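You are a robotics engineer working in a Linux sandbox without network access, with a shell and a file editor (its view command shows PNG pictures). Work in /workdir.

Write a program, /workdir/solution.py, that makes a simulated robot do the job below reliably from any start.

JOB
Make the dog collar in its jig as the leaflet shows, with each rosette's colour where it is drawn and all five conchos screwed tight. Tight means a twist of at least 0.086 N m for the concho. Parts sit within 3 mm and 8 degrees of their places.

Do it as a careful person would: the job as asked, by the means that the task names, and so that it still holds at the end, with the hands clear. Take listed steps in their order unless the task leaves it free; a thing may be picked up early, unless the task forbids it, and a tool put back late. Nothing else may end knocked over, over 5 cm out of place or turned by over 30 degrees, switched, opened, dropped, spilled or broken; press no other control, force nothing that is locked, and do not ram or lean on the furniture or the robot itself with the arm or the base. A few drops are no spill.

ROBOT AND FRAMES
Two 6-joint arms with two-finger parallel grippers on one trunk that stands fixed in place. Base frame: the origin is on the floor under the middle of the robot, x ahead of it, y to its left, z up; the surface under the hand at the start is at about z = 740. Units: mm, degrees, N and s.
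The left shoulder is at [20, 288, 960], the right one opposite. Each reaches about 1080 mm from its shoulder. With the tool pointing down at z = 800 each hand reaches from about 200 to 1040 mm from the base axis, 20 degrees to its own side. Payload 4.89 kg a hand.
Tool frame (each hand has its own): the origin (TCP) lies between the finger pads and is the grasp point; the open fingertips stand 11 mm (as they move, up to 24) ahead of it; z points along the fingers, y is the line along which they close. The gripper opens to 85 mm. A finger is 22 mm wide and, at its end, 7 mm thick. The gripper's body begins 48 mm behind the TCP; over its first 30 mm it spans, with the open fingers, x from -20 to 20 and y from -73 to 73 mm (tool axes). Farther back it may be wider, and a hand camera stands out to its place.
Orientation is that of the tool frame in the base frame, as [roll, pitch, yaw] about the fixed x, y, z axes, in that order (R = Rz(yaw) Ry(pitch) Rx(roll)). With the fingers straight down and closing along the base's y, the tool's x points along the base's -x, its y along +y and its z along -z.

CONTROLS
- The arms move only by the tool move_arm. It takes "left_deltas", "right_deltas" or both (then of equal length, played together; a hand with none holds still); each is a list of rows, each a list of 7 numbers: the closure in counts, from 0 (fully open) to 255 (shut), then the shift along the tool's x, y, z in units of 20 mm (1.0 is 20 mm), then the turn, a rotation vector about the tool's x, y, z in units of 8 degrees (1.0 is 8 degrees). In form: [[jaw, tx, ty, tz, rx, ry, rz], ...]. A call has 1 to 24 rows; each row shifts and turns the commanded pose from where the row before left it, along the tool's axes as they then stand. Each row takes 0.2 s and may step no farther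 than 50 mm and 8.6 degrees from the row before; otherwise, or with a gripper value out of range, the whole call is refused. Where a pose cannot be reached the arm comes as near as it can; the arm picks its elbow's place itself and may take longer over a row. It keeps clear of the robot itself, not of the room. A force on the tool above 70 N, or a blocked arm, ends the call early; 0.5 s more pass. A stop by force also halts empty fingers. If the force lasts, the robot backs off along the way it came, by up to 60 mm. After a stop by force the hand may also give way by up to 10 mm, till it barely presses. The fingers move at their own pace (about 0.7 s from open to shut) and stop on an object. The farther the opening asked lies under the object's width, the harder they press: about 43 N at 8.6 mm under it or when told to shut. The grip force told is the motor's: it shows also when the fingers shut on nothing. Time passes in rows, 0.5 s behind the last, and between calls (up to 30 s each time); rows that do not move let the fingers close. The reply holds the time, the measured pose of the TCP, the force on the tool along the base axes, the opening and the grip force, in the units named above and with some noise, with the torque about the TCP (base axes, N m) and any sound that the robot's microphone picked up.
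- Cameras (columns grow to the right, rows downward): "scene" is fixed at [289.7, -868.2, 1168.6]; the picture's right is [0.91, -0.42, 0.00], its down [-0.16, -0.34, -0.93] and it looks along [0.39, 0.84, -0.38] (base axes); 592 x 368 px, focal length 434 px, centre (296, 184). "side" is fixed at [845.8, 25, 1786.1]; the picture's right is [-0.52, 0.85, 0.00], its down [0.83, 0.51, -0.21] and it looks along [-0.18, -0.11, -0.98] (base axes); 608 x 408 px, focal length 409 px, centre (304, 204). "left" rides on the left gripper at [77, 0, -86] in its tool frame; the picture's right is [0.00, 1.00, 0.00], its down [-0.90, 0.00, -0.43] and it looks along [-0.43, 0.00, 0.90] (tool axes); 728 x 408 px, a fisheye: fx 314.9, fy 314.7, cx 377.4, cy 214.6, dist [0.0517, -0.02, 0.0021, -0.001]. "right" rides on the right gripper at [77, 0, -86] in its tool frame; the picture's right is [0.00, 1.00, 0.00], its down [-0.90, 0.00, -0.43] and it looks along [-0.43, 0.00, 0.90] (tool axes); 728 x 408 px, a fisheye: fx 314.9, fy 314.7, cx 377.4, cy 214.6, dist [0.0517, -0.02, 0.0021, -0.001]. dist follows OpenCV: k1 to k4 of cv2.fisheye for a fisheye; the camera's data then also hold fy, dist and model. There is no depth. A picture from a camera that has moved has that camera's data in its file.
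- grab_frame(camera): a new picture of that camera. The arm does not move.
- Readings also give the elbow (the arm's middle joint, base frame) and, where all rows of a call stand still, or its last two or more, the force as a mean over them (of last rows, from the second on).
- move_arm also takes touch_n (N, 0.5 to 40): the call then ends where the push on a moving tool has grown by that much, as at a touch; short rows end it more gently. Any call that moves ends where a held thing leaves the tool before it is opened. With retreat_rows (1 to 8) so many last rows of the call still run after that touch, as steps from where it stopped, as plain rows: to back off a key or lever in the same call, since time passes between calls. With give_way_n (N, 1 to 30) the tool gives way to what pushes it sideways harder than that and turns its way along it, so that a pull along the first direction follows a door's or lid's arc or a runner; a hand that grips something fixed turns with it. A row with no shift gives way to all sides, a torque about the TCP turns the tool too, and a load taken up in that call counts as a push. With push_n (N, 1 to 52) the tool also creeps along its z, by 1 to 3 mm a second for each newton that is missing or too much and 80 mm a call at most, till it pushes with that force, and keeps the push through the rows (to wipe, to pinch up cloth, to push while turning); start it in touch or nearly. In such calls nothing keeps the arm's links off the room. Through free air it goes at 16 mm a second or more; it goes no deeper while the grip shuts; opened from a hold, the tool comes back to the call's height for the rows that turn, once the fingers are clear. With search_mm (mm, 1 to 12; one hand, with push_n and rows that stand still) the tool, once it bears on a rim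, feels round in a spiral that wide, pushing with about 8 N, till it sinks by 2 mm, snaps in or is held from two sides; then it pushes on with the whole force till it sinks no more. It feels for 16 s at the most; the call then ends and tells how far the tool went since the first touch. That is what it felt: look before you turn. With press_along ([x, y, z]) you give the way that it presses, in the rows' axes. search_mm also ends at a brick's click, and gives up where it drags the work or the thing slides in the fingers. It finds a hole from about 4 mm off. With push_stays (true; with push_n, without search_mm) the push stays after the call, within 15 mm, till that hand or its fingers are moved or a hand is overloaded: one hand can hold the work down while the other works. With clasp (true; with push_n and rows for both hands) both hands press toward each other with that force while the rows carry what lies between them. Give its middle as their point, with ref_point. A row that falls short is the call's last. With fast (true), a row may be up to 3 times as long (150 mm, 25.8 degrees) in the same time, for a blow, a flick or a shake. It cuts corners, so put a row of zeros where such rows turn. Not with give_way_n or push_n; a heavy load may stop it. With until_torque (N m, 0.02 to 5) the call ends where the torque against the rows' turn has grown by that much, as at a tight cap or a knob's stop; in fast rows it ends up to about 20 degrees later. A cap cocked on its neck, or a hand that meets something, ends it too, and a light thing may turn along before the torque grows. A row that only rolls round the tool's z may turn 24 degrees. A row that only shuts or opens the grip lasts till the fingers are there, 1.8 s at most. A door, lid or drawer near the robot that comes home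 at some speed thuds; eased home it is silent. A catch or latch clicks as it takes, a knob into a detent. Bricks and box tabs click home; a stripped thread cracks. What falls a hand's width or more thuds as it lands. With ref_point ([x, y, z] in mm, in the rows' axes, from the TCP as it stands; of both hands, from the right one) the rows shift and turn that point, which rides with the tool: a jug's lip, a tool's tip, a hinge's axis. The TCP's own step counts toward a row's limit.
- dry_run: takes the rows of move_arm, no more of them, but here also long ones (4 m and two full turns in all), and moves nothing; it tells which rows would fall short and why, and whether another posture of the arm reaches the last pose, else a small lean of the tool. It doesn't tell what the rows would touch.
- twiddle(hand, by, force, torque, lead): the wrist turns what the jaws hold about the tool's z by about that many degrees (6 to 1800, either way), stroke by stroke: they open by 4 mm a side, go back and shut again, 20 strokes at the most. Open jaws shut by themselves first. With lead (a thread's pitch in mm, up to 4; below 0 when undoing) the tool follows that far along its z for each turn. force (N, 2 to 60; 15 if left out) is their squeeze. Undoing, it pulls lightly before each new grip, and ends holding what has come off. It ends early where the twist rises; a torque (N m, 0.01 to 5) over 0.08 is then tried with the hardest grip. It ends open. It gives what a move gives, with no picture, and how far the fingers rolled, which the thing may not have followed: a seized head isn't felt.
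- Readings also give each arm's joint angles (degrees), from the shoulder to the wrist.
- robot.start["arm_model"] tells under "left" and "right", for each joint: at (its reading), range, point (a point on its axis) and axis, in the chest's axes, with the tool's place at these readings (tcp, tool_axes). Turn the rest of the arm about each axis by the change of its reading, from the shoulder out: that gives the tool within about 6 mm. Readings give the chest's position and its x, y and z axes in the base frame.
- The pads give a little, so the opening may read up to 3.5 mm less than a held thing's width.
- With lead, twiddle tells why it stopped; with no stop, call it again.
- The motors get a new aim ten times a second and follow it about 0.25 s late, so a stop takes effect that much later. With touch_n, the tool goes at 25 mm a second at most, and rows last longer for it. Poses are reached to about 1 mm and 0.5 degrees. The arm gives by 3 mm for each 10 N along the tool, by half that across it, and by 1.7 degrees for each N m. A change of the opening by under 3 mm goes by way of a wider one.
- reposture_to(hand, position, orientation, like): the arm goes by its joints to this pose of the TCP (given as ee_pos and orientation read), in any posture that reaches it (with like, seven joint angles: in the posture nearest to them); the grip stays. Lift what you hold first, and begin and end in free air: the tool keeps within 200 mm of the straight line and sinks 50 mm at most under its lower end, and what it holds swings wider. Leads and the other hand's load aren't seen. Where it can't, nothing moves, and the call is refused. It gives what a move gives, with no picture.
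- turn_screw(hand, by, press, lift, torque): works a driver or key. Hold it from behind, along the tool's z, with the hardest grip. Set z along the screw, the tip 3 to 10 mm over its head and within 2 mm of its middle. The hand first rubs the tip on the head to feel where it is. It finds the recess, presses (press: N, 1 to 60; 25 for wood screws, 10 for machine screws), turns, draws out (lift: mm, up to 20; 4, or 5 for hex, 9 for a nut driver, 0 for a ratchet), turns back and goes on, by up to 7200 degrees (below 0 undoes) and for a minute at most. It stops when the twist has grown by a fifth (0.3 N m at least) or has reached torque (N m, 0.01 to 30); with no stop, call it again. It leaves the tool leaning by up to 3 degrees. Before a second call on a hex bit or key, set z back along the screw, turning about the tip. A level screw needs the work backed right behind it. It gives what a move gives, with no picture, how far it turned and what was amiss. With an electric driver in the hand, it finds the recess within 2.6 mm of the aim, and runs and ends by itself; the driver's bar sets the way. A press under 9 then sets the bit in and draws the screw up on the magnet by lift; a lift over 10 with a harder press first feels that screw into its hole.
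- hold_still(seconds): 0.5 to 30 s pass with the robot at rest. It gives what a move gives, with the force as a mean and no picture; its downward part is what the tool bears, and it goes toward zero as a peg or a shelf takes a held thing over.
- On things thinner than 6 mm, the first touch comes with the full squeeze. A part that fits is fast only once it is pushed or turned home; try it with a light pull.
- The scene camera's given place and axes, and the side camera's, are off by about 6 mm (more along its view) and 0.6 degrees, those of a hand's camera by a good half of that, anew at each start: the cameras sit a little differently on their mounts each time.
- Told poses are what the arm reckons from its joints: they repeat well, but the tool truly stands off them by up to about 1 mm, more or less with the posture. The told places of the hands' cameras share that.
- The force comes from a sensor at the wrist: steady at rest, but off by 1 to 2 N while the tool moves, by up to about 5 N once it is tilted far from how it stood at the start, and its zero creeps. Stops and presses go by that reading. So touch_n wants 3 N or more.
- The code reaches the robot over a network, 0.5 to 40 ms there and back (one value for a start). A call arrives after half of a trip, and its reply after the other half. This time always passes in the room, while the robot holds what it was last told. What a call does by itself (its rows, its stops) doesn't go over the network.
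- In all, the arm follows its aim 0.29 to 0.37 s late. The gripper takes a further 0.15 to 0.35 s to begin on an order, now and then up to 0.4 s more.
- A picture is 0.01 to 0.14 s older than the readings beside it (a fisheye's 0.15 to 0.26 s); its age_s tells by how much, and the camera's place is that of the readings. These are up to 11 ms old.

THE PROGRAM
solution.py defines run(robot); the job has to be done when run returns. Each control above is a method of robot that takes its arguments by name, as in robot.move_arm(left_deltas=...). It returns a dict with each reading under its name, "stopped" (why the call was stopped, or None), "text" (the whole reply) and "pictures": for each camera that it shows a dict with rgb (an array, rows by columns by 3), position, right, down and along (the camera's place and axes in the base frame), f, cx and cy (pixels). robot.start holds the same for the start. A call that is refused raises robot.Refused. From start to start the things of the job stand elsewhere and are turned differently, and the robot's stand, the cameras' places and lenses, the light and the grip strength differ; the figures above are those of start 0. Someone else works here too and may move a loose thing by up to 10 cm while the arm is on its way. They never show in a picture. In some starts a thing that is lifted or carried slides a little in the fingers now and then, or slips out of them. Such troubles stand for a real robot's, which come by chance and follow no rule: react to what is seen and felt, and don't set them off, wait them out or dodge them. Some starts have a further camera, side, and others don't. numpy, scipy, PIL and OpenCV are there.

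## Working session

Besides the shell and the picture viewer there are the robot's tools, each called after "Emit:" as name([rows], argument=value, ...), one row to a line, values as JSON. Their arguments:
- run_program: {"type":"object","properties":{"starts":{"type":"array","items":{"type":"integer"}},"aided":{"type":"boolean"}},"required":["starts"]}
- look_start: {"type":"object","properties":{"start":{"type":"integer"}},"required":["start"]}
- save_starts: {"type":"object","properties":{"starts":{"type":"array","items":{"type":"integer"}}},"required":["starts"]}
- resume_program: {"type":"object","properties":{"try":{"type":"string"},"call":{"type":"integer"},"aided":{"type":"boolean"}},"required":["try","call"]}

Start 0 reads:
clock: 0.0
left_ee_pos: [544.9, 132.1, 1102.4]
left_orientation: [-180.0, 0.0, -179.9]
left_contact_force: [0.0, 0.0, 0.0]
left_ft_torque: [0.0, 0.0, 0.0]
left_opening: 85.1
left_grip_force: 0.1
left_joint angles: [17.0, 7.8, 0.0, 87.6, 95.4, 90.0, 17.0]
left_elbow: [113.0, 396.9, 1381.0]
right_ee_pos: [599.2, -365.8, 1057.6]
right_orientation: [180.0, 0.0, 180.0]
right_contact_force: [0.0, 0.0, 0.0]
right_ft_torque: [0.0, 0.0, 0.0]
right_opening: 85.1
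right_grip_force: 0.1
right_joint angles: [-8.6, 5.7, 0.0, 96.6, 102.3, 90.0, -8.6]
right_elbow: [103.0, -419.2, 1382.9]
chest position: [0.1, -0.1, 960.1]
chest axes: [[1.0, 0.0004, 0.0], [-0.0004, 1.0, 0.0], [0.0, 0.0, 1.0]]
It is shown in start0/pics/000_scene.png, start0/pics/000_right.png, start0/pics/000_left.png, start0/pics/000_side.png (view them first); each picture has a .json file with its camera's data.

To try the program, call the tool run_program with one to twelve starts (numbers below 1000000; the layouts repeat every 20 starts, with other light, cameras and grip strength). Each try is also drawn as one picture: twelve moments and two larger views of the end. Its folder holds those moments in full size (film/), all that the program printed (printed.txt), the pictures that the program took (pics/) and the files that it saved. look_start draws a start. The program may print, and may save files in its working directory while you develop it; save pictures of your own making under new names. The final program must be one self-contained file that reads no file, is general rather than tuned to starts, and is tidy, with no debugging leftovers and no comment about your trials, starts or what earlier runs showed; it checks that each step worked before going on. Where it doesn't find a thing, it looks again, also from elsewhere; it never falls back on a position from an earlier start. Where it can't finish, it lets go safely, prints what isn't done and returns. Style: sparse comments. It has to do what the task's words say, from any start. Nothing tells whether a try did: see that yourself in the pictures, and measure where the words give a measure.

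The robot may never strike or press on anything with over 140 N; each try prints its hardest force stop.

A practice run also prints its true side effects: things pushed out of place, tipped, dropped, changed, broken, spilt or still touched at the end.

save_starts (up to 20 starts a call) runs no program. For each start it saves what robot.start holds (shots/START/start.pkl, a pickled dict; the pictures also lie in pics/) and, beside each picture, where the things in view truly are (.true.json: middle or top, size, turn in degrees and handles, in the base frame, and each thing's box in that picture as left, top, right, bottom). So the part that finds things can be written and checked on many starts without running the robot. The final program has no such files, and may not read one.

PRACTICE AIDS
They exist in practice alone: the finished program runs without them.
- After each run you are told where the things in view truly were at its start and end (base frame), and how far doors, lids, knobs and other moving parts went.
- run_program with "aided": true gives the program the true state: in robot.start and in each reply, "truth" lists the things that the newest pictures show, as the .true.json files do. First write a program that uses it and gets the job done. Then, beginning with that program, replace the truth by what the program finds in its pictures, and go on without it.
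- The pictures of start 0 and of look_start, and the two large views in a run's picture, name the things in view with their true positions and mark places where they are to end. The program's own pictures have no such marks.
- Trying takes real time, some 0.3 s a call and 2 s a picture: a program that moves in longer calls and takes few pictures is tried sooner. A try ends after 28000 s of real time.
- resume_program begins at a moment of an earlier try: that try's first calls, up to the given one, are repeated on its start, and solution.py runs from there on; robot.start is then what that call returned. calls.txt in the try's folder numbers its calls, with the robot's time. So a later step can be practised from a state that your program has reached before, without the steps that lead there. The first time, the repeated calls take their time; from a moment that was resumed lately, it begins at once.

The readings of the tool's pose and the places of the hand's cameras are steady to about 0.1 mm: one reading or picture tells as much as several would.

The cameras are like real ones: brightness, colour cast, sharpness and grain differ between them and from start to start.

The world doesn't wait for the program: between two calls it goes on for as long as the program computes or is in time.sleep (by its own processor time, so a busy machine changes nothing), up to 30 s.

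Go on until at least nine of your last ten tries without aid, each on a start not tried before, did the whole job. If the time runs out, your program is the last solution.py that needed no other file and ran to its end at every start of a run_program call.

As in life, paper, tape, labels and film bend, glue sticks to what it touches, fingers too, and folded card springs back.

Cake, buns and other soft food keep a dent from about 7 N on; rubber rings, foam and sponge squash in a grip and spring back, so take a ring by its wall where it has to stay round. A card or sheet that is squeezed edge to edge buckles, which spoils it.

```bash
cd /workdir; ls -laR . | head -50; cat start0/pics/*.json | head -150; nproc; free -g; python3 -V
```

```text
.:
total 16
drwxr-xr-x  4 agent agent 4096 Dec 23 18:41 .
drwxr-xr-x 22 root  root  4096 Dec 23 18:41 ..
drwxr-xr-x  2 agent agent 4096 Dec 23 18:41 pics
drwxr-xr-x  3 agent agent 4096 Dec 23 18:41 start0

./pics:
total 8
drwxr-xr-x 2 agent agent 4096 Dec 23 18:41 .
drwxr-xr-x 4 agent agent 4096 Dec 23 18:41 ..

./start0:
total 12
drwxr-xr-x 3 agent agent 4096 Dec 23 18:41 .
drwxr-xr-x 4 agent agent 4096 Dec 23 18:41 ..
drwxr-xr-x 2 agent agent 4096 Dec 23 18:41 pics

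./start0/pics:
total 1552
drwxr-xr-x 2 agent agent   4096 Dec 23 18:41 .
drwxr-xr-x 3 agent agent   4096 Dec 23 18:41 ..
-rw-r--r-- 1 agent agent    268 Jan  1  1970 000_left.json
-rw-r--r-- 1 agent agent 422540 Jan  1  1970 000_left.png
-rw-r--r-- 1 agent agent    265 Jan  1  1970 000_right.json
-rw-r--r-- 1 agent agent 388721 Jan  1  1970 000_right.png
-rw-r--r-- 1 agent agent    194 Jan  1  1970 000_scene.json
-rw-r--r-- 1 agent agent 344124 Jan  1  1970 000_scene.png
-rw-r--r-- 1 agent agent    194 Jan  1  1970 000_side.json
-rw-r--r-- 1 agent agent 397483 Jan  1  1970 000_side.png
{"position": [468.6, 132.9, 1187.9], "right": [-0.0021, 1.0, -0.0001], "down": [0.9036, 0.0019, 0.4284], "along": [0.4284, 0.0007, -0.9036], "f": 314.9, "cx": 377.4, "cy": 214.6, "fy": 314.7, "dist": [0.0517, -0.02, 0.0021, -0.001], "model": "fisheye", "age_s": 0.233}{"position": [523.1, -365.4, 1143.1], "right": [-0.0014, 1.0, 0.0], "down": [0.9036, 0.0013, 0.4282], "along": [0.4282, 0.0006, -0.9036], "f": 314.9, "cx": 377.4, "cy": 214.6, "fy": 314.7, "dist": [0.0517, -0.02, 0.0021, -0.001], "model": "fisheye", "age_s": 0.229}{"position": [289.7, -868.2, 1168.6], "right": [0.9061, -0.4231, 0.0], "down": [-0.1597, -0.342, -0.926], "along": [0.3918, 0.839, -0.3775], "f": 433.5, "cx": 296.0, "cy": 184.0, "age_s": 0.043}{"position": [845.8, 25.0, 1786.1], "right": [-0.5194, 0.8545, 0.0], "down": [0.835, 0.5076, -0.2127], "along": [-0.1817, -0.1105, -0.9771], "f": 408.6, "cx": 304.0, "cy": 204.0, "age_s": 0.027}2
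               total        used        free      shared  buff/cache   available
Mem:               3           0           3           0           0           3
Swap:              0           0           0
Python 3.13.15
```

View /workdir/start0/pics/000_scene.png

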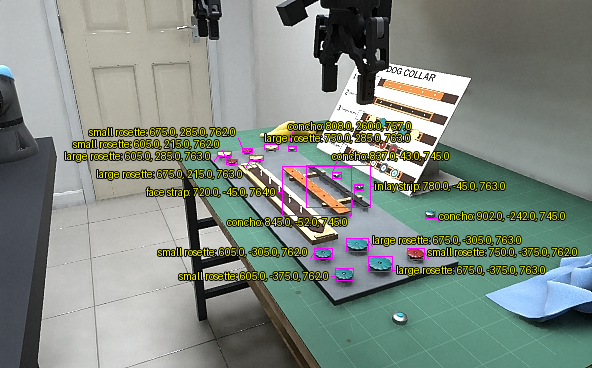

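View /workdir/start0/pics/000_right.png

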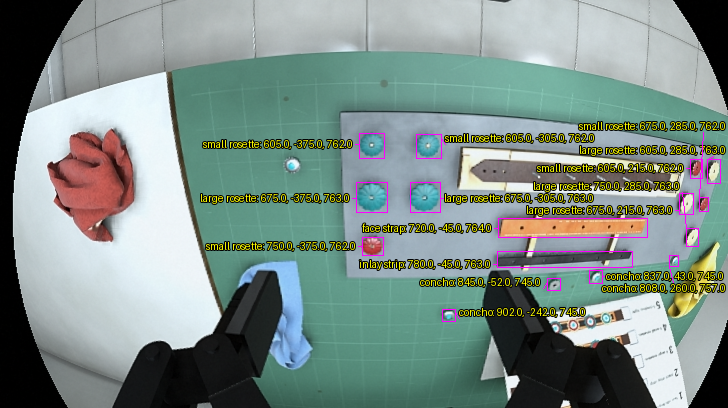

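View /workdir/start0/pics/000_left.png

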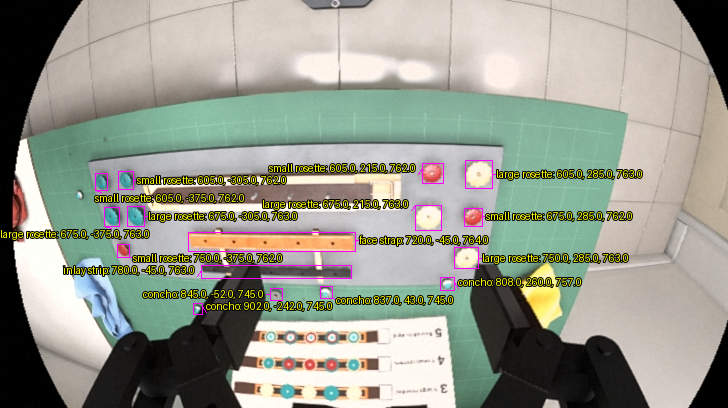

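View /workdir/start0/pics/000_side.png

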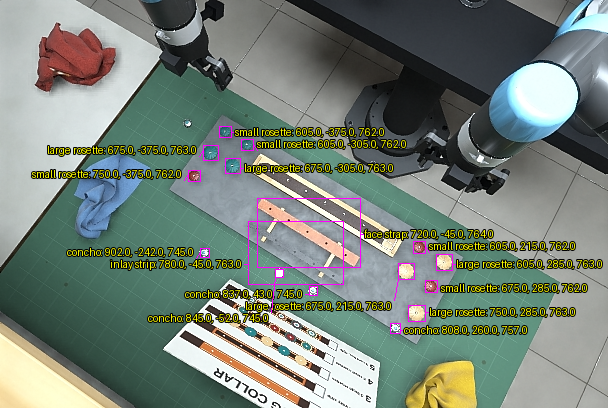

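Emit:
save_starts(starts=[0,1,2,3,4,5,6,7,8,9,10,11,12,13,14,15,16,17,18,19])

```text
shots/0: start.pkl, pics/000_scene.true.json, pics/000_right.true.json, pics/000_left.true.json, pics/000_side.true.json
shots/1: start.pkl, pics/000_scene.true.json, pics/000_right.true.json, pics/000_left.true.json, pics/000_side.true.json
shots/2: start.pkl, pics/000_scene.true.json, pics/000_right.true.json, pics/000_left.true.json, pics/000_side.true.json
shots/3: start.pkl, pics/000_scene.true.json, pics/000_right.true.json, pics/000_left.true.json, pics/000_side.true.json
shots/4: start.pkl, pics/000_scene.true.json, pics/000_right.true.json, pics/000_left.true.json, pics/000_side.true.json
shots/5: start.pkl, pics/000_scene.true.json, pics/000_right.true.json, pics/000_left.true.json, pics/000_side.true.json
shots/6: start.pkl, pics/000_scene.true.json, pics/000_right.true.json, pics/000_left.true.json, pics/000_side.true.json
shots/7: start.pkl, pics/000_scene.true.json, pics/000_right.true.json, pics/000_left.true.json, pics/000_side.true.json
shots/8: start.pkl, pics/000_scene.true.json, pics/000_right.true.json, pics/000_left.true.json, pics/000_side.true.json
shots/9: start.pkl, pics/000_scene.true.json, pics/000_right.true.json, pics/000_left.true.json, pics/000_side.true.json
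shots/10: start.pkl, pics/000_scene.true.json, pics/000_right.true.json, pics/000_left.true.json, pics/000_side.true.json
shots/11: start.pkl, pics/000_scene.true.json, pics/000_right.true.json, pics/000_left.true.json, pics/000_side.true.json
shots/12: start.pkl, pics/000_scene.true.json, pics/000_right.true.json, pics/000_left.true.json, pics/000_side.true.json
shots/13: start.pkl, pics/000_scene.true.json, pics/000_right.true.json, pics/000_left.true.json, pics/000_side.true.json
shots/14: start.pkl, pics/000_scene.true.json, pics/000_right.true.json, pics/000_left.true.json, pics/000_side.true.json
shots/15: start.pkl, pics/000_scene.true.json, pics/000_right.true.json, pics/000_left.true.json, pics/000_side.true.json
shots/16: start.pkl, pics/000_scene.true.json, pics/000_right.true.json, pics/000_left.true.json, pics/000_side.true.json
shots/17: start.pkl, pics/000_scene.true.json, pics/000_right.true.json, pics/000_left.true.json, pics/000_side.true.json
shots/18: start.pkl, pics/000_scene.true.json, pics/000_right.true.json, pics/000_left.true.json, pics/000_side.true.json
shots/19: start.pkl, pics/000_scene.true.json, pics/000_right.true.json, pics/000_left.true.json, pics/000_side.true.json
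```

```bash
cd /workdir; ls shots/0 shots/0/pics; for c in scene right left side; do cat shots/0/pics/000_$c.true.json; echo; done; python3 -c "
import pickle
s=pickle.load(open('shots/0/start.pkl','rb'))
for k,v in s.items():
    if k=='pictures':
        for c,p in v.items(): print(c,{a:(b if a!='rgb' else b.shape) for a,b in p.items()})
    else: print(k,repr(v))
"; pip list 2>/dev/null
```

```text
shots/0:
pics
start.pkl

shots/0/pics:
000_left.json
000_left.png
000_left.true.json
000_right.json
000_right.png
000_right.true.json
000_scene.json
000_scene.png
000_scene.true.json
000_side.json
000_side.png
000_side.true.json
{"time_s": 0.0, "things": [{"name": "face strap", "centre": [720.0, -45.0, 764.0], "size": [290.0, 28.0, 4.0], "yaw": -90.0, "tilt": 0, "foot_top_z": [762.0, 765.0], "box": [282, 166, 351, 215]}, {"name": "inlay strip", "centre": [780.0, -45.0, 763.0], "size": [276.0, 15.0, 2.0], "yaw": -90.0, "tilt": 0, "foot_top_z": [762.0, 764.0], "box": [306, 165, 370, 207]}, {"name": "large rosette", "centre": [750.0, 285.0, 763.0], "size": [40.0, 40.0, 4.0], "yaw": -90.0, "tilt": 0, "foot_top_z": [761.0, 764.0], "box": [264, 144, 278, 149]}, {"name": "large rosette", "centre": [675.0, -305.0, 763.0], "size": [40.0, 40.0, 4.0], "yaw": -90.0, "tilt": 0, "foot_top_z": [761.0, 764.0], "box": [346, 238, 368, 251]}, {"name": "large rosette", "centre": [605.0, 285.0, 763.0], "size": [40.0, 40.0, 4.0], "yaw": -90.0, "tilt": 0, "foot_top_z": [761.0, 764.0], "box": [217, 151, 231, 156]}, {"name": "large rosette", "centre": [675.0, -375.0, 763.0], "size": [40.0, 40.0, 4.0], "yaw": -90.0, "tilt": 0, "foot_top_z": [761.0, 764.0], "box": [368, 256, 392, 271]}, {"name": "large rosette", "centre": [675.0, 215.0, 763.0], "size": [40.0, 40.0, 4.0], "yaw": -90.0, "tilt": 0, "foot_top_z":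 [761.0, 764.0], "box": [249, 155, 263, 160]}, {"name": "small rosette", "centre": [605.0, -305.0, 762.0], "size": [30.0, 30.0, 3.0], "yaw": -90.0, "tilt": 0, "foot_top_z": [761.0, 764.0], "box": [314, 248, 332, 258]}, {"name": "small rosette", "centre": [605.0, 215.0, 762.0], "size": [30.0, 30.0, 3.0], "yaw": -90.0, "tilt": 0, "foot_top_z": [761.0, 764.0], "box": [226, 159, 237, 164]}, {"name": "small rosette", "centre": [750.0, -375.0, 762.0], "size": [30.0, 30.0, 3.0], "yaw": -90.0, "tilt": 0, "foot_top_z": [761.0, 764.0], "box": [407, 248, 424, 259]}, {"name": "small rosette", "centre": [675.0, 285.0, 762.0], "size": [30.0, 30.0, 3.0], "yaw": -90.0, "tilt": 0, "foot_top_z": [761.0, 764.0], "box": [242, 148, 252, 152]}, {"name": "small rosette", "centre": [605.0, -375.0, 762.0], "size": [30.0, 30.0, 3.0], "yaw": -90.0, "tilt": 0, "foot_top_z": [761.0, 764.0], "box": [335, 268, 353, 280]}, {"name": "concho", "centre": [837.0, 43.0, 745.0], "size": [22.0, 22.0, 10.0], "yaw": 65.0, "tilt": 0, "foot_top_z": [740.0, 749.0], "box": [332, 172, 341, 178]}, {"name": "concho", "centre": [845.0, -52.0, 745.0], "size": [22.0, 22.0, 10.0], "yaw": -22.0, "tilt": 180, "foot_top_z": [740.0, 749.0], "box": [354, 184, 363, 190]}, {"name": "concho", "centre": [808.0, 260.0, 757.0], "size": [22.0, 22.0, 10.0], "yaw": 165.0, "tilt": 0, "foot_top_z": [752.0, 761.0], "box": [288, 146, 296, 151]}, {"name": "concho", "centre": [902.0, -242.0, 745.0], "size": [22.0, 22.0, 10.0], "yaw": 18.0, "tilt": 0, "foot_top_z": [740.0, 749.0], "box": [425, 211, 435, 218]}]}
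{"time_s": 0.0, "things": [{"name": "face strap", "centre": [720.0, -45.0, 764.0], "size": [290.0, 28.0, 4.0], "yaw": -90.0, "tilt": 0, "foot_top_z": [762.0, 765.0], "box": [498, 218, 647, 237]}, {"name": "inlay strip", "centre": [780.0, -45.0, 763.0], "size": [276.0, 15.0, 2.0], "yaw": -90.0, "tilt": 0, "foot_top_z": [762.0, 764.0], "box": [497, 251, 632, 267]}, {"name": "large rosette", "centre": [750.0, 285.0, 763.0], "size": [40.0, 40.0, 4.0], "yaw": -90.0, "tilt": 0, "foot_top_z": [761.0, 764.0], "box": [686, 228, 698, 246]}, {"name": "large rosette", "centre": [675.0, -305.0, 763.0], "size": [40.0, 40.0, 4.0], "yaw": -90.0, "tilt": 0, "foot_top_z": [761.0, 764.0], "box": [410, 182, 440, 212]}, {"name": "large rosette", "centre": [605.0, 285.0, 763.0], "size": [40.0, 40.0, 4.0], "yaw": -90.0, "tilt": 0, "foot_top_z": [761.0, 764.0], "box": [707, 159, 720, 183]}, {"name": "large rosette", "centre": [675.0, -375.0, 763.0], "size": [40.0, 40.0, 4.0], "yaw": -90.0, "tilt": 0, "foot_top_z": [761.0, 764.0], "box": [356, 182, 387, 212]}, {"name": "large rosette", "centre": [675.0, 215.0, 763.0], "size": [40.0, 40.0, 4.0], "yaw": -90.0, "tilt": 0, "foot_top_z": [761.0, 764.0], "box": [679, 193, 693, 214]}, {"name": "small rosette", "centre": [605.0, -305.0, 762.0], "size": [30.0, 30.0, 3.0], "yaw": -90.0, "tilt": 0, "foot_top_z": [761.0, 764.0], "box": [416, 134, 441, 158]}, {"name": "small rosette", "centre": [605.0, 215.0, 762.0], "size": [30.0, 30.0, 3.0], "yaw": -90.0, "tilt": 0, "foot_top_z": [761.0, 764.0], "box": [690, 159, 702, 178]}, {"name": "small rosette", "centre": [750.0, -375.0, 762.0], "size": [30.0, 30.0, 3.0], "yaw": -90.0, "tilt": 0, "foot_top_z": [761.0, 764.0], "box": [362, 237, 383, 255]}, {"name": "small rosette", "centre": [675.0, 285.0, 762.0], "size":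 [30.0, 30.0, 3.0], "yaw": -90.0, "tilt": 0, "foot_top_z": [761.0, 764.0], "box": [699, 197, 708, 211]}, {"name": "small rosette", "centre": [605.0, -375.0, 762.0], "size": [30.0, 30.0, 3.0], "yaw": -90.0, "tilt": 0, "foot_top_z": [761.0, 764.0], "box": [359, 133, 384, 158]}, {"name": "concho", "centre": [837.0, 43.0, 745.0], "size": [22.0, 22.0, 10.0], "yaw": 65.0, "tilt": 0, "foot_top_z": [740.0, 749.0], "box": [589, 270, 602, 283]}, {"name": "concho", "centre": [845.0, -52.0, 745.0], "size": [22.0, 22.0, 10.0], "yaw": -22.0, "tilt": 180, "foot_top_z": [740.0, 749.0], "box": [547, 278, 560, 290]}, {"name": "concho", "centre": [808.0, 260.0, 757.0], "size": [22.0, 22.0, 10.0], "yaw": 165.0, "tilt": 0, "foot_top_z": [752.0, 761.0], "box": [669, 255, 678, 266]}, {"name": "concho", "centre": [902.0, -242.0, 745.0], "size": [22.0, 22.0, 10.0], "yaw": 18.0, "tilt": 0, "foot_top_z": [740.0, 749.0], "box": [442, 309, 455, 321]}]}
{"time_s": 0.0, "things": [{"name": "face strap", "centre": [720.0, -45.0, 764.0], "size": [290.0, 28.0, 4.0], "yaw": -90.0, "tilt": 0, "foot_top_z": [762.0, 765.0], "box": [188, 232, 355, 251]}, {"name": "inlay strip", "centre": [780.0, -45.0, 763.0], "size": [276.0, 15.0, 2.0], "yaw": -90.0, "tilt": 0, "foot_top_z": [762.0, 764.0], "box": [201, 265, 351, 278]}, {"name": "large rosette", "centre": [750.0, 285.0, 763.0], "size": [40.0, 40.0, 4.0], "yaw": -90.0, "tilt": 0, "foot_top_z": [761.0, 764.0], "box": [454, 247, 478, 268]}, {"name": "large rosette", "centre": [675.0, -305.0, 763.0], "size": [40.0, 40.0, 4.0], "yaw": -90.0, "tilt": 0, "foot_top_z": [761.0, 764.0], "box": [127, 206, 144, 226]}, {"name": "large rosette", "centre": [605.0, 285.0, 763.0], "size": [40.0, 40.0, 4.0], "yaw": -90.0, "tilt": 0, "foot_top_z": [761.0, 764.0], "box": [465,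 160, 492, 188]}, {"name": "large rosette", "centre": [675.0, -375.0, 763.0], "size": [40.0, 40.0, 4.0], "yaw": -90.0, "tilt": 0, "foot_top_z": [761.0, 764.0], "box": [104, 207, 119, 226]}, {"name": "large rosette", "centre": [675.0, 215.0, 763.0], "size": [40.0, 40.0, 4.0], "yaw": -90.0, "tilt": 0, "foot_top_z": [761.0, 764.0], "box": [415, 205, 441, 230]}, {"name": "small rosette", "centre": [605.0, -305.0, 762.0], "size": [30.0, 30.0, 3.0], "yaw": -90.0, "tilt": 0, "foot_top_z": [761.0, 764.0], "box": [118, 171, 133, 189]}, {"name": "small rosette", "centre": [605.0, 215.0, 762.0], "size": [30.0, 30.0, 3.0], "yaw": -90.0, "tilt": 0, "foot_top_z": [761.0, 764.0], "box": [422, 163, 443, 183]}, {"name": "small rosette", "centre": [750.0, -375.0, 762.0], "size": [30.0, 30.0, 3.0], "yaw": -90.0, "tilt": 0, "foot_top_z": [761.0, 764.0], "box": [117, 244, 129, 257]}, {"name": "small rosette", "centre": [675.0, 285.0, 762.0], "size": [30.0, 30.0, 3.0], "yaw": -90.0, "tilt": 0, "foot_top_z": [761.0, 764.0], "box": [464, 208, 482, 226]}, {"name": "small rosette", "centre": [605.0, -375.0, 762.0], "size": [30.0, 30.0, 3.0], "yaw": -90.0, "tilt": 0, "foot_top_z": [761.0, 764.0], "box": [95, 173, 107, 190]}, {"name": "concho", "centre": [837.0, 43.0, 745.0], "size": [22.0, 22.0, 10.0], "yaw": 65.0, "tilt": 0, "foot_top_z": [740.0, 749.0], "box": [320, 286, 332, 298]}, {"name": "concho", "centre": [845.0, -52.0, 745.0], "size": [22.0, 22.0, 10.0], "yaw": -22.0, "tilt": 180, "foot_top_z": [740.0, 749.0], "box": [270, 288, 282, 300]}, {"name": "concho", "centre": [808.0, 260.0, 757.0], "size": [22.0, 22.0, 10.0], "yaw": 165.0, "tilt": 0, "foot_top_z": [752.0, 761.0], "box": [440, 277, 454, 290]}, {"name": "concho", "centre": [902.0, -242.0, 745.0], "size": [22.0, 22.0, 10.0], "yaw":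 18.0, "tilt": 0, "foot_top_z": [740.0, 749.0], "box": [193, 303, 202, 314]}]}
{"time_s": 0.0, "things": [{"name": "face strap", "centre": [720.0, -45.0, 764.0], "size": [290.0, 28.0, 4.0], "yaw": -90.0, "tilt": 0, "foot_top_z": [762.0, 765.0], "box": [257, 198, 360, 267]}, {"name": "inlay strip", "centre": [780.0, -45.0, 763.0], "size": [276.0, 15.0, 2.0], "yaw": -90.0, "tilt": 0, "foot_top_z": [762.0, 764.0], "box": [248, 221, 343, 284]}, {"name": "large rosette", "centre": [750.0, 285.0, 763.0], "size": [40.0, 40.0, 4.0], "yaw": -90.0, "tilt": 0, "foot_top_z": [761.0, 764.0], "box": [408, 305, 425, 321]}, {"name": "large rosette", "centre": [675.0, -305.0, 763.0], "size": [40.0, 40.0, 4.0], "yaw": -90.0, "tilt": 0, "foot_top_z": [761.0, 764.0], "box": [225, 158, 240, 173]}, {"name": "large rosette", "centre": [605.0, 285.0, 763.0], "size": [40.0, 40.0, 4.0], "yaw": -90.0, "tilt": 0, "foot_top_z": [761.0, 764.0], "box": [436, 254, 452, 270]}, {"name": "large rosette", "centre": [675.0, -375.0, 763.0], "size": [40.0, 40.0, 4.0], "yaw": -90.0, "tilt": 0, "foot_top_z": [761.0, 764.0], "box": [203, 145, 218, 160]}, {"name": "large rosette", "centre": [675.0, 215.0, 763.0], "size": [40.0, 40.0, 4.0], "yaw": -90.0, "tilt": 0, "foot_top_z": [761.0, 764.0], "box": [398, 263, 414, 279]}, {"name": "small rosette", "centre": [605.0, -305.0, 762.0], "size": [30.0, 30.0, 3.0], "yaw": -90.0, "tilt": 0, "foot_top_z": [761.0, 764.0], "box": [241, 139, 253, 150]}, {"name": "small rosette", "centre": [605.0, 215.0, 762.0], "size": [30.0, 30.0, 3.0], "yaw": -90.0, "tilt": 0, "foot_top_z": [761.0, 764.0], "box": [413, 241, 425, 253]}, {"name": "small rosette", "centre": [750.0, -375.0, 762.0], "size": [30.0, 30.0, 3.0], "yaw": -90.0, "tilt": 0, "foot_top_z": [761.0, 764.0], "box": [188, 170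, 200, 181]}, {"name": "small rosette", "centre": [675.0, 285.0, 762.0], "size": [30.0, 30.0, 3.0], "yaw": -90.0, "tilt": 0, "foot_top_z": [761.0, 764.0], "box": [425, 280, 437, 292]}, {"name": "small rosette", "centre": [605.0, -375.0, 762.0], "size": [30.0, 30.0, 3.0], "yaw": -90.0, "tilt": 0, "foot_top_z": [761.0, 764.0], "box": [219, 126, 231, 137]}, {"name": "concho", "centre": [837.0, 43.0, 745.0], "size": [22.0, 22.0, 10.0], "yaw": 65.0, "tilt": 0, "foot_top_z": [740.0, 749.0], "box": [309, 286, 317, 295]}, {"name": "concho", "centre": [845.0, -52.0, 745.0], "size": [22.0, 22.0, 10.0], "yaw": -22.0, "tilt": 180, "foot_top_z": [740.0, 749.0], "box": [275, 269, 283, 277]}, {"name": "concho", "centre": [808.0, 260.0, 757.0], "size": [22.0, 22.0, 10.0], "yaw": 165.0, "tilt": 0, "foot_top_z": [752.0, 761.0], "box": [390, 323, 400, 333]}, {"name": "concho", "centre": [902.0, -242.0, 745.0], "size": [22.0, 22.0, 10.0], "yaw": 18.0, "tilt": 0, "foot_top_z": [740.0, 749.0], "box": [200, 248, 209, 257]}]}
stopped None
text 'clock: 0.0\nleft_ee_pos: [544.9, 132.1, 1102.4]\nleft_orientation: [-180.0, 0.0, -179.9]\nleft_contact_force: [0.0, 0.0, 0.0]\nleft_ft_torque: [0.0, 0.0, 0.0]\nleft_opening: 85.1\nleft_grip_force: 0.1\nleft_joint angles: [17.0, 7.8, 0.0, 87.6, 95.4, 90.0, 17.0]\nleft_elbow: [113.0, 396.9, 1381.0]\nright_ee_pos: [599.2, -365.8, 1057.6]\nright_orientation: [180.0, 0.0, 180.0]\nright_contact_force: [0.0, 0.0, 0.0]\nright_ft_torque: [0.0, 0.0, 0.0]\nright_opening: 85.1\nright_grip_force: 0.1\nright_joint angles: [-8.6, 5.7, 0.0, 96.6, 102.3, 90.0, -8.6]\nright_elbow: [103.0, -419.2, 1382.9]\nchest position: [0.1, -0.1, 960.1]\nchest axes: [[1.0, 0.0004, 0.0], [-0.0004, 1.0, 0.0], [0.0, 0.0, 1.0]]'
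clock 0.0
left_ee_pos [544.9, 132.1, 1102.4]
left_orientation [-180.0, 0.0, -179.9]
left_contact_force [0.0, 0.0, 0.0]
left_ft_torque [0.0, 0.0, 0.0]
left_opening 85.1
left_grip_force 0.1
left_joint angles [17.0, 7.8, 0.0, 87.6, 95.4, 90.0, 17.0]
left_elbow [113.0, 396.9, 1381.0]
right_ee_pos [599.2, -365.8, 1057.6]
right_orientation [180.0, 0.0, 180.0]
right_contact_force [0.0, 0.0, 0.0]
right_ft_torque [0.0, 0.0, 0.0]
right_opening 85.1
right_grip_force 0.1
right_joint angles [-8.6, 5.7, 0.0, 96.6, 102.3, 90.0, -8.6]
right_elbow [103.0, -419.2, 1382.9]
chest position [0.1, -0.1, 960.1]
chest axes [[1.0, 0.0004, 0.0], [-0.0004, 1.0, 0.0], [0.0, 0.0, 1.0]]
scene {'position': array([ 289.7, -868.2, 1168.6]), 'right': array([ 0.9061, -0.4231,  0.    ]), 'down': array([-0.1597, -0.342 , -0.926 ]), 'along': array([ 0.3918,  0.839 , -0.3775]), 'f': 433.5, 'cx': 296.0, 'cy': 184.0, 'age_s': 0.043, 'rgb': (368, 592, 3)}
right {'position': array([ 523.1, -365.4, 1143.1]), 'right': array([-0.0014,  1.    ,  0.    ]), 'down': array([0.9036, 0.0013, 0.4282]), 'along': array([ 4.282e-01,  6.000e-04, -9.036e-01]), 'f': 314.9, 'cx': 377.4, 'cy': 214.6, 'fy': 314.7, 'dist': array([ 0.0517, -0.02  ,  0.0021, -0.001 ]), 'model': 'fisheye', 'age_s': 0.229, 'rgb': (408, 728, 3)}
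left {'position': array([ 468.6,  132.9, 1187.9]), 'right': array([-2.1e-03,  1.0e+00, -1.0e-04]), 'down': array([0.9036, 0.0019, 0.4284]), 'along': array([ 4.284e-01,  7.000e-04, -9.036e-01]), 'f': 314.9, 'cx': 377.4, 'cy': 214.6, 'fy': 314.7, 'dist': array([ 0.0517, -0.02  ,  0.0021, -0.001 ]), 'model': 'fisheye', 'age_s': 0.233, 'rgb': (408, 728, 3)}
side {'position': array([ 845.8,   25. , 1786.1]), 'right': array([-0.5194,  0.8545,  0.    ]), 'down': array([ 0.835 ,  0.5076, -0.2127]), 'along': array([-0.1817, -0.1105, -0.9771]), 'f': 408.6, 'cx': 304.0, 'cy': 204.0, 'age_s': 0.027, 'rgb': (408, 608, 3)}
arm_model {'left': {'at': [16.97, 7.79, 0.0, 87.59, 95.39, 90.0, 17.02], 'range': [[-170.0, 170.0], [-95.0, 112.0], [0.0, 0.0], [2.0, 164.0], [-66.0, 273.0], [-170.0, 170.0], [-175.0, 175.0]], 'point': [[60.0, 420.0, 0.0], [19.7, 288.0, 0.0], [19.7, 288.0, 0.0], [113.1, 396.5, 421.1], [486.4, 282.6, 384.3], [449.3, 161.1, 384.3], [545.0, 132.0, 284.4]], 'axis': [[0.0, 0.0, -1.0], [0.2918, 0.9565, 0.0], [0.0, 0.0, 0.0], [0.2918, 0.9565, 0.0], [-0.2918, -0.9565, 0.0], [0.9565, -0.2918, 0.0002], [-0.0002, 0.0, 1.0]], 'slides': [False, False, False, False, False, False, False], 'tcp': [545.0, 131.9, 142.3], 'tool_axes': [[-1.0, -0.0009, -0.0002], [-0.0009, 1.0, 0.0], [0.0002, 0.0, -1.0]]}, 'right': {'at': [-8.62, 5.67, 0.0, 96.58, 102.25, 89.97, -8.63], 'range': [[-170.0, 170.0], [-95.0, 112.0], [0.0, 0.0], [2.0, 164.0], [-66.0, 273.0], [-170.0, 170.0], [-175.0, 175.0]], 'point': [[60.0, -420.0, 0.0], [80.7, -283.6, 0.0], [80.7, -283.6, 0.0], [102.6, -419.4, 422.9], [481.3, -476.8, 339.7], [500.3, -351.2, 339.7], [599.2, -366.1, 239.7]], 'axis': [[0.0, 0.0, 1.0], [0.1498, 0.9887, 0.0], [0.0, 0.0, 0.0], [0.1498, 0.9887, 0.0], [-0.1498, -0.9887, 0.0], [-0.9887, 0.1498, 0.0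], [0.0001, 0.0005, -1.0]], 'slides': [False, False, False, False, False, False, False], 'tcp': [599.2, -366.1, 97.7], 'tool_axes': [[-1.0, -0.0003, -0.0001], [-0.0003, 1.0, 0.0005], [0.0001, 0.0005, -1.0]]}}
```

```bash
cd /workdir; cat > montage.py <<'E'
import sys,cv2,numpy as np
def montage(files,out,cols=2,scale=1.0,label=True):
    ims=[]
    for f in files:
        im=cv2.imread(f) if isinstance(f,str) else f
        if im is None: im=np.zeros((100,100,3),np.uint8)
        im=cv2.resize(im,None,fx=scale,fy=scale,interpolation=cv2.INTER_CUBIC if scale>1 else cv2.INTER_AREA)
        if label and isinstance(f,str): cv2.putText(im,'/'.join(f.split('/')[-3:]),(5,14),0,0.45,(0,255,255),1)
        ims.append(im)
    h=max(i.shape[0] for i in ims);w=max(i.shape[1] for i in ims)
    rows=(len(ims)+cols-1)//cols
    M=np.zeros((rows*h,cols*w,3),np.uint8)
    for k,i in enumerate(ims): M[k//cols*h:k//cols*h+i.shape[0],k%cols*w:k%cols*w+i.shape[1]]=i
    cv2.imwrite(out,M)
if __name__=='__main__':
    montage(sys.argv[4:],sys.argv[1],int(sys.argv[2]),float(sys.argv[3]))
E
mkdir -p v
python3 montage.py v/a.png 3 1 shots/{0,1,2,3,4,5,6,7,8}/pics/000_scene.png
python3 montage.py v/b.png 3 1 shots/{0,1,2,3,4,5,6,7,8}/pics/000_side.png
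python3 - <<'E'
import json,glob,pickle
for s in range(20):
    T={}
    for f in glob.glob(f'shots/{s}/pics/*.true.json'):
        for t in json.load(open(f))['things']:
            T[(t['name'],tuple(t['centre']))]=t
    st=pickle.load(open(f'shots/{s}/start.pkl','rb'))
    print(s,st['left_ee_pos'],st['right_ee_pos'],st['left_orientation'],st['chest position'],list(st['pictures']), st['pictures']['scene']['position'])
    for n in ['face strap','inlay strip','large rosette','small rosette','concho']:
        print('   ',n,[(tuple(int(v) for v in t['centre']),)+((t['yaw'],) if 'stri' in n or 'stra' in n else ())+((t['tilt'],) if t['tilt'] else ()) for (k,_),t in T.items() if k==n])
    print('   ',set(k for k,_ in T)-set(['face strap','inlay strip','large rosette','small rosette','concho']))
E
```

```text
0 [544.9, 132.1, 1102.4] [599.2, -365.8, 1057.6] [-180.0, 0.0, -179.9] [0.1, -0.1, 960.1] ['scene', 'right', 'left', 'side'] [ 289.7 -868.2 1168.6]
    face strap [((720, -45, 764), -90.0)]
    inlay strip [((780, -45, 763), -90.0)]
    large rosette [((750, 285, 763),), ((675, -305, 763),), ((605, 285, 763),), ((675, -375, 763),), ((675, 215, 763),)]
    small rosette [((605, -305, 762),), ((605, 215, 762),), ((750, -375, 762),), ((675, 285, 762),), ((605, -375, 762),)]
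    concho [((837, 43, 745),), ((845, -52, 745), 180), ((808, 260, 757),), ((902, -242, 745),)]
    set()
1 [501.0, 316.8, 1051.8] [639.6, -164.7, 1037.9] [-180.0, 0.0, 179.9] [0.0, 0.1, 959.9] ['scene', 'right', 'left', 'side'] [ 294.  -724.3 1135. ]
    face strap [((670, 105, 764), -90.0)]
    inlay strip [((730, 105, 763), -90.0)]
    large rosette [((700, 435, 763),), ((625, -155, 763),), ((555, 435, 763),), ((625, -225, 763),), ((625, 365, 763),)]
    small rosette [((555, -155, 762),), ((555, 365, 762),), ((700, -225, 762),), ((625, 435, 762),), ((555, -225, 762),)]
    concho [((496, 121, 745),), ((797, 294, 745),), ((473, 221, 745),), ((494, -29, 745),)]
    set()
2 [682.1, 271.4, 1043.4] [519.2, -309.0, 1004.8] [180.0, -0.1, -179.9] [0.0, 0.1, 960.0] ['scene', 'right', 'left', 'side'] [ 266.  -795.6 1154.3]
    face strap [((620, -45, 764), -90.0)]
    inlay strip [((680, -45, 763), -90.0)]
    large rosette [((650, 285, 763),), ((575, -305, 763),), ((505, 285, 763),), ((575, -375, 763),), ((575, 215, 763),)]
    small rosette [((505, -305, 762),), ((505, 215, 762),), ((650, -375, 762),), ((575, 285, 762),), ((505, -375, 762),)]
    concho [((728, 220, 745),), ((749, -45, 745),), ((439, 98, 745), 180), ((773, -165, 745),)]
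    set()
3 [563.2, 291.2, 1084.2] [538.7, -155.3, 1050.8] [179.9, -0.1, -179.9] [0.1, 0.1, 960.0] ['scene', 'right', 'left', 'side'] [ -13.5  720.  1185. ]
    face strap [((670, 105, 764), -90.0)]
    inlay strip [((730, 105, 763), -90.0)]
    large rosette [((700, 435, 763),), ((625, -155, 763),), ((555, 435, 763),), ((625, -225, 763),), ((625, 365, 763),)]
    small rosette [((555, -155, 762),), ((555, 365, 762),), ((700, -225, 762),), ((625, 435, 762),), ((555, -225, 762),)]
    concho [((486, 271, 745),), ((494, 384, 745),), ((791, 298, 745),), ((830, -189, 745),)]
    set()
4 [514.7, 222.3, 1002.3] [673.6, -292.3, 1057.6] [179.9, 0.0, -179.9] [-0.1, -0.0, 960.0] ['scene', 'right', 'left', 'side'] [  19.9 1145.1 1297.5]
    face strap [((620, 55, 764), -90.0)]
    inlay strip [((680, 55, 763), -90.0)]
    large rosette [((650, 385, 763),), ((575, -205, 763),), ((505, 385, 763),), ((575, -275, 763),), ((575, 315, 763),)]
    small rosette [((505, -205, 762),), ((505, 315, 762),), ((650, -275, 762),), ((575, 385, 762),), ((505, -275, 762),)]
    concho [((410, 189, 745),), ((739, 358, 745),), ((683, 432, 751), 55), ((626, -210, 757),)]
    set()
5 [634.8, 220.0, 1075.1] [599.6, -378.4, 1019.9] [-180.0, 0.0, 180.0] [0.0, -0.1, 959.9] ['scene', 'right', 'left', 'side'] [ 324.8  749.8 1221.1]
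    face strap [((620, -45, 764), -90.0)]
    inlay strip [((680, -45, 763), -90.0)]
    large rosette [((650, 285, 763),), ((575, -305, 763),), ((505, 285, 763),), ((575, -375, 763),), ((575, 215, 763),)]
    small rosette [((505, -305, 762),), ((505, 215, 762),), ((650, -375, 762),), ((575, 285, 762),), ((505, -375, 762),)]
    concho [((484, 96, 757),), ((490, -67, 757),), ((577, -161, 757),), ((749, -154, 745),)]
    set()
6 [540.2, 150.5, 1035.3] [580.1, -400.6, 1041.2] [180.0, 0.0, -179.9] [-0.2, -0.1, 959.9] ['scene', 'right', 'left', 'side'] [ 298.1  814.9 1099.7]
    face strap [((570, -45, 764), -90.0)]
    inlay strip [((630, -45, 763), -90.0)]
    large rosette [((600, 285, 763),), ((525, -305, 763),), ((455, 285, 763),), ((525, -375, 763),), ((525, 215, 763),)]
    small rosette [((455, -305, 762),), ((455, 215, 762),), ((600, -375, 762),), ((525, 285, 762),), ((455, -375, 762),)]
    concho [((396, 87, 745),), ((388, -77, 745),), ((645, 201, 757),), ((567, -254, 757),)]
    set()
7 [472.2, 454.3, 1069.1] [550.1, -107.8, 1073.1] [180.0, 0.0, -180.0] [-0.0, -0.2, 960.1] ['scene', 'right', 'left', 'side'] [  75.1 -548.2 1250. ]
    face strap [((520, 155, 764), -90.0)]
    inlay strip [((580, 155, 763), -90.0)]
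    large rosette [((550, 485, 763),), ((475, -105, 763),), ((405, 485, 763),), ((475, -175, 763),), ((475, 415, 763),)]
    small rosette [((405, -105, 762),), ((405, 415, 762),), ((550, -175, 762),), ((475, 485, 762),), ((405, -175, 762),)]
    concho [((667, 401, 745),), ((605, 404, 757),), ((481, 363, 757),), ((388, 177, 757),)]
    set()
8 [571.8, 375.0, 1054.9] [557.3, -61.8, 1087.9] [180.0, 0.0, 180.0] [0.0, 0.0, 960.1] ['scene', 'right', 'left', 'side'] [ 610.  1098.8 1203.4]
    face strap [((620, 155, 764), -90.0)]
    inlay strip [((680, 155, 763), -90.0)]
    large rosette [((650, 485, 763),), ((575, -105, 763),), ((505, 485, 763),), ((575, -175, 763),), ((575, 415, 763),)]
    small rosette [((505, -105, 762),), ((505, 415, 762),), ((650, -175, 762),), ((575, 485, 762),), ((505, -175, 762),)]
    concho [((569, 542, 745),), ((428, 192, 745),), ((707, 490, 757),), ((620, -94, 757),)]
    set()
9 [592.2, 449.8, 1084.7] [553.2, -91.4, 1079.8] [180.0, 0.0, 180.0] [0.1, 0.1, 959.9] ['scene', 'right', 'left', 'side'] [ 146.   899.3 1244. ]
    face strap [((520, 105, 764), -90.0)]
    inlay strip [((580, 105, 763), -90.0)]
    large rosette [((550, 435, 763),), ((475, -155, 763),), ((405, 435, 763),), ((475, -225, 763),), ((475, 365, 763),)]
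    small rosette [((405, -155, 762),), ((405, 365, 762),), ((550, -225, 762),), ((475, 435, 762),), ((405, -225, 762),)]
    concho [((489, 306, 757),), ((343, 419, 745),), ((466, 519, 745),), ((389, 109, 757),)]
    set()
10 [535.6, 165.5, 999.7] [582.6, -335.0, 1068.2] [180.0, 0.0, -179.9] [0.1, 0.0, 960.0] ['scene', 'right', 'left', 'side'] [ 148.3 -768.6 1161.3]
    face strap [((570, 55, 764), -90.0)]
    inlay strip [((630, 55, 763), -90.0)]
    large rosette [((600, 385, 763),), ((525, -205, 763),), ((455, 385, 763),), ((525, -275, 763),), ((525, 315, 763),)]
    small rosette [((455, -205, 762),), ((455, 315, 762),), ((600, -275, 762),), ((525, 385, 762),), ((455, -275, 762),)]
    concho [((691, 110, 745), 180), ((364, -46, 745),), ((708, 258, 745),), ((679, -357, 745),)]
    set()
11 [562.3, 250.9, 1088.4] [515.8, -219.1, 1071.3] [-179.9, 0.1, 180.0] [0.0, 0.1, 960.2] ['scene', 'right', 'left', 'side'] [  86.3  771.9 1185.5]
    face strap [((620, 55, 764), -90.0)]
    inlay strip [((680, 55, 763), -90.0)]
    large rosette [((650, 385, 763),), ((575, -205, 763),), ((505, 385, 763),), ((575, -275, 763),), ((575, 315, 763),)]
    small rosette [((505, -205, 762),), ((505, 315, 762),), ((650, -275, 762),), ((575, 385, 762),), ((505, -275, 762),)]
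    concho [((433, 393, 745),), ((428, 349, 745),), ((670, 307, 757),), ((458, -363, 745),)]
    set()
12 [666.0, 344.8, 1090.1] [550.5, -104.7, 1096.0] [-180.0, 0.0, -179.9] [-0.2, 0.1, 959.8] ['scene', 'right', 'left', 'side'] [ 509.5  938.1 1252.6]
    face strap [((570, 155, 764), -90.0)]
    inlay strip [((630, 155, 763), -90.0)]
    large rosette [((600, 485, 763),), ((525, -105, 763),), ((455, 485, 763),), ((525, -175, 763),), ((525, 415, 763),)]
    small rosette [((455, -105, 762),), ((455, 415, 762),), ((600, -175, 762),), ((525, 485, 762),), ((455, -175, 762),)]
    concho [((689, 241, 745),), ((690, 419, 745),), ((430, 108, 757),), ((693, -42, 745),)]
    set()
13 [543.7, 311.2, 1065.6] [536.8, -161.9, 1026.8] [-180.0, 0.0, 180.0] [-0.1, 0.1, 960.1] ['scene', 'right', 'left', 'side'] [ 165.3 -703.7 1082.3]
    face strap [((520, 105, 764), -90.0)]
    inlay strip [((580, 105, 763), -90.0)]
    large rosette [((550, 435, 763),), ((475, -155, 763),), ((405, 435, 763),), ((475, -225, 763),), ((475, 365, 763),)]
    small rosette [((405, -155, 762),), ((405, 365, 762),), ((550, -225, 762),), ((475, 435, 762),), ((405, -225, 762),)]
    concho [((661, 143, 745),), ((626, 480, 745),), ((482, 303, 757),), ((639, 76, 745),)]
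    set()
14 [643.0, 96.4, 1006.5] [678.9, -417.7, 1035.0] [180.0, 0.0, 180.0] [0.1, 0.1, 959.8] ['scene', 'right', 'left', 'side'] [ 6.000e-01 -7.293e+02  1.077e+03]
    face strap [((670, -45, 764), -90.0)]
    inlay strip [((730, -45, 763), -90.0)]
    large rosette [((700, 285, 763),), ((625, -305, 763),), ((555, 285, 763),), ((625, -375, 763),), ((625, 215, 763),)]
    small rosette [((555, -305, 762),), ((555, 215, 762),), ((700, -375, 762),), ((625, 285, 762),), ((555, -375, 762),)]
    concho [((537, -47, 757),), ((493, 234, 745),), ((545, 81, 757),), ((634, -466, 745),)]
    set()
15 [611.7, 458.1, 1006.0] [548.5, -112.8, 1057.5] [180.0, 0.1, -180.0] [0.1, -0.1, 960.0] ['scene', 'right', 'left', 'side'] [ -72.9 1205.8 1243.5]
    face strap [((570, 105, 764), -90.0)]
    inlay strip [((630, 105, 763), -90.0)]
    large rosette [((600, 435, 763),), ((525, -155, 763),), ((455, 435, 763),), ((525, -225, 763),), ((525, 365, 763),)]
    small rosette [((455, -155, 762),), ((455, 365, 762),), ((600, -225, 762),), ((525, 435, 762),), ((455, -225, 762),)]
    concho [((383, 441, 745),), ((677, 301, 745),), ((656, 428, 757),), ((706, 103, 745),)]
    set()
16 [603.7, 258.8, 1056.5] [693.8, -232.8, 1007.5] [-180.0, 0.0, 180.0] [0.2, 0.1, 960.1] ['scene', 'right', 'left', 'side'] [ -52.7  555.2 1262.5]
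    face strap [((670, 5, 764), -90.0)]
    inlay strip [((730, 5, 763), -90.0)]
    large rosette [((700, 335, 763),), ((625, -255, 763),), ((555, 335, 763),), ((625, -325, 763),), ((625, 265, 763),)]
    small rosette [((555, -255, 762),), ((555, 265, 762),), ((700, -325, 762),), ((625, 335, 762),), ((555, -325, 762),)]
    concho [((531, 432, 745),), ((809, 230, 745),), ((794, 169, 745),), ((484, -50, 745),)]
    set()
17 [517.4, 217.7, 1077.4] [623.5, -260.9, 998.7] [180.0, 0.0, -179.9] [0.0, -0.0, 959.9] ['scene', 'right', 'left', 'side'] [ 107.6  884.7 1200.8]
    face strap [((520, 55, 764), -90.0)]
    inlay strip [((580, 55, 763), -90.0)]
    large rosette [((550, 385, 763),), ((475, -205, 763),), ((405, 385, 763),), ((475, -275, 763),), ((475, 315, 763),)]
    small rosette [((405, -205, 762),), ((405, 315, 762),), ((550, -275, 762),), ((475, 385, 762),), ((405, -275, 762),)]
    concho [((327, 397, 745),), ((637, 27, 745),), ((672, 171, 745),), ((589, -128, 757),)]
    set()
18 [684.3, 324.3, 1003.5] [615.6, -259.1, 1042.3] [180.0, 0.0, 180.0] [0.1, 0.1, 960.0] ['scene', 'right', 'left', 'side'] [ 282.2  928.9 1272.2]
    face strap [((620, 105, 764), -90.0)]
    inlay strip [((680, 105, 763), -90.0)]
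    large rosette [((650, 435, 763),), ((575, -155, 763),), ((505, 435, 763),), ((575, -225, 763),), ((575, 365, 763),)]
    small rosette [((505, -155, 762),), ((505, 365, 762),), ((650, -225, 762),), ((575, 435, 762),), ((505, -225, 762),)]
    concho [((745, 284, 745),), ((460, 532, 745),), ((741, 466, 745),), ((721, -164, 751), 53)]
    set()
19 [521.1, 207.5, 1105.3] [674.4, -254.0, 1048.2] [180.0, 0.0, -179.9] [-0.0, -0.0, 960.0] ['scene', 'right', 'left', 'side'] [  73.4 1144.1 1329.3]
    face strap [((620, 105, 764), -90.0)]
    inlay strip [((680, 105, 763), -90.0)]
    large rosette [((650, 435, 763),), ((575, -155, 763),), ((505, 435, 763),), ((575, -225, 763),), ((575, 365, 763),)]
    small rosette [((505, -155, 762),), ((505, 365, 762),), ((650, -225, 762),), ((575, 435, 762),), ((505, -225, 762),)]
    concho [((424, 63, 745),), ((757, 345, 745),), ((744, 30, 745),), ((489, -308, 745),)]
    set()
```

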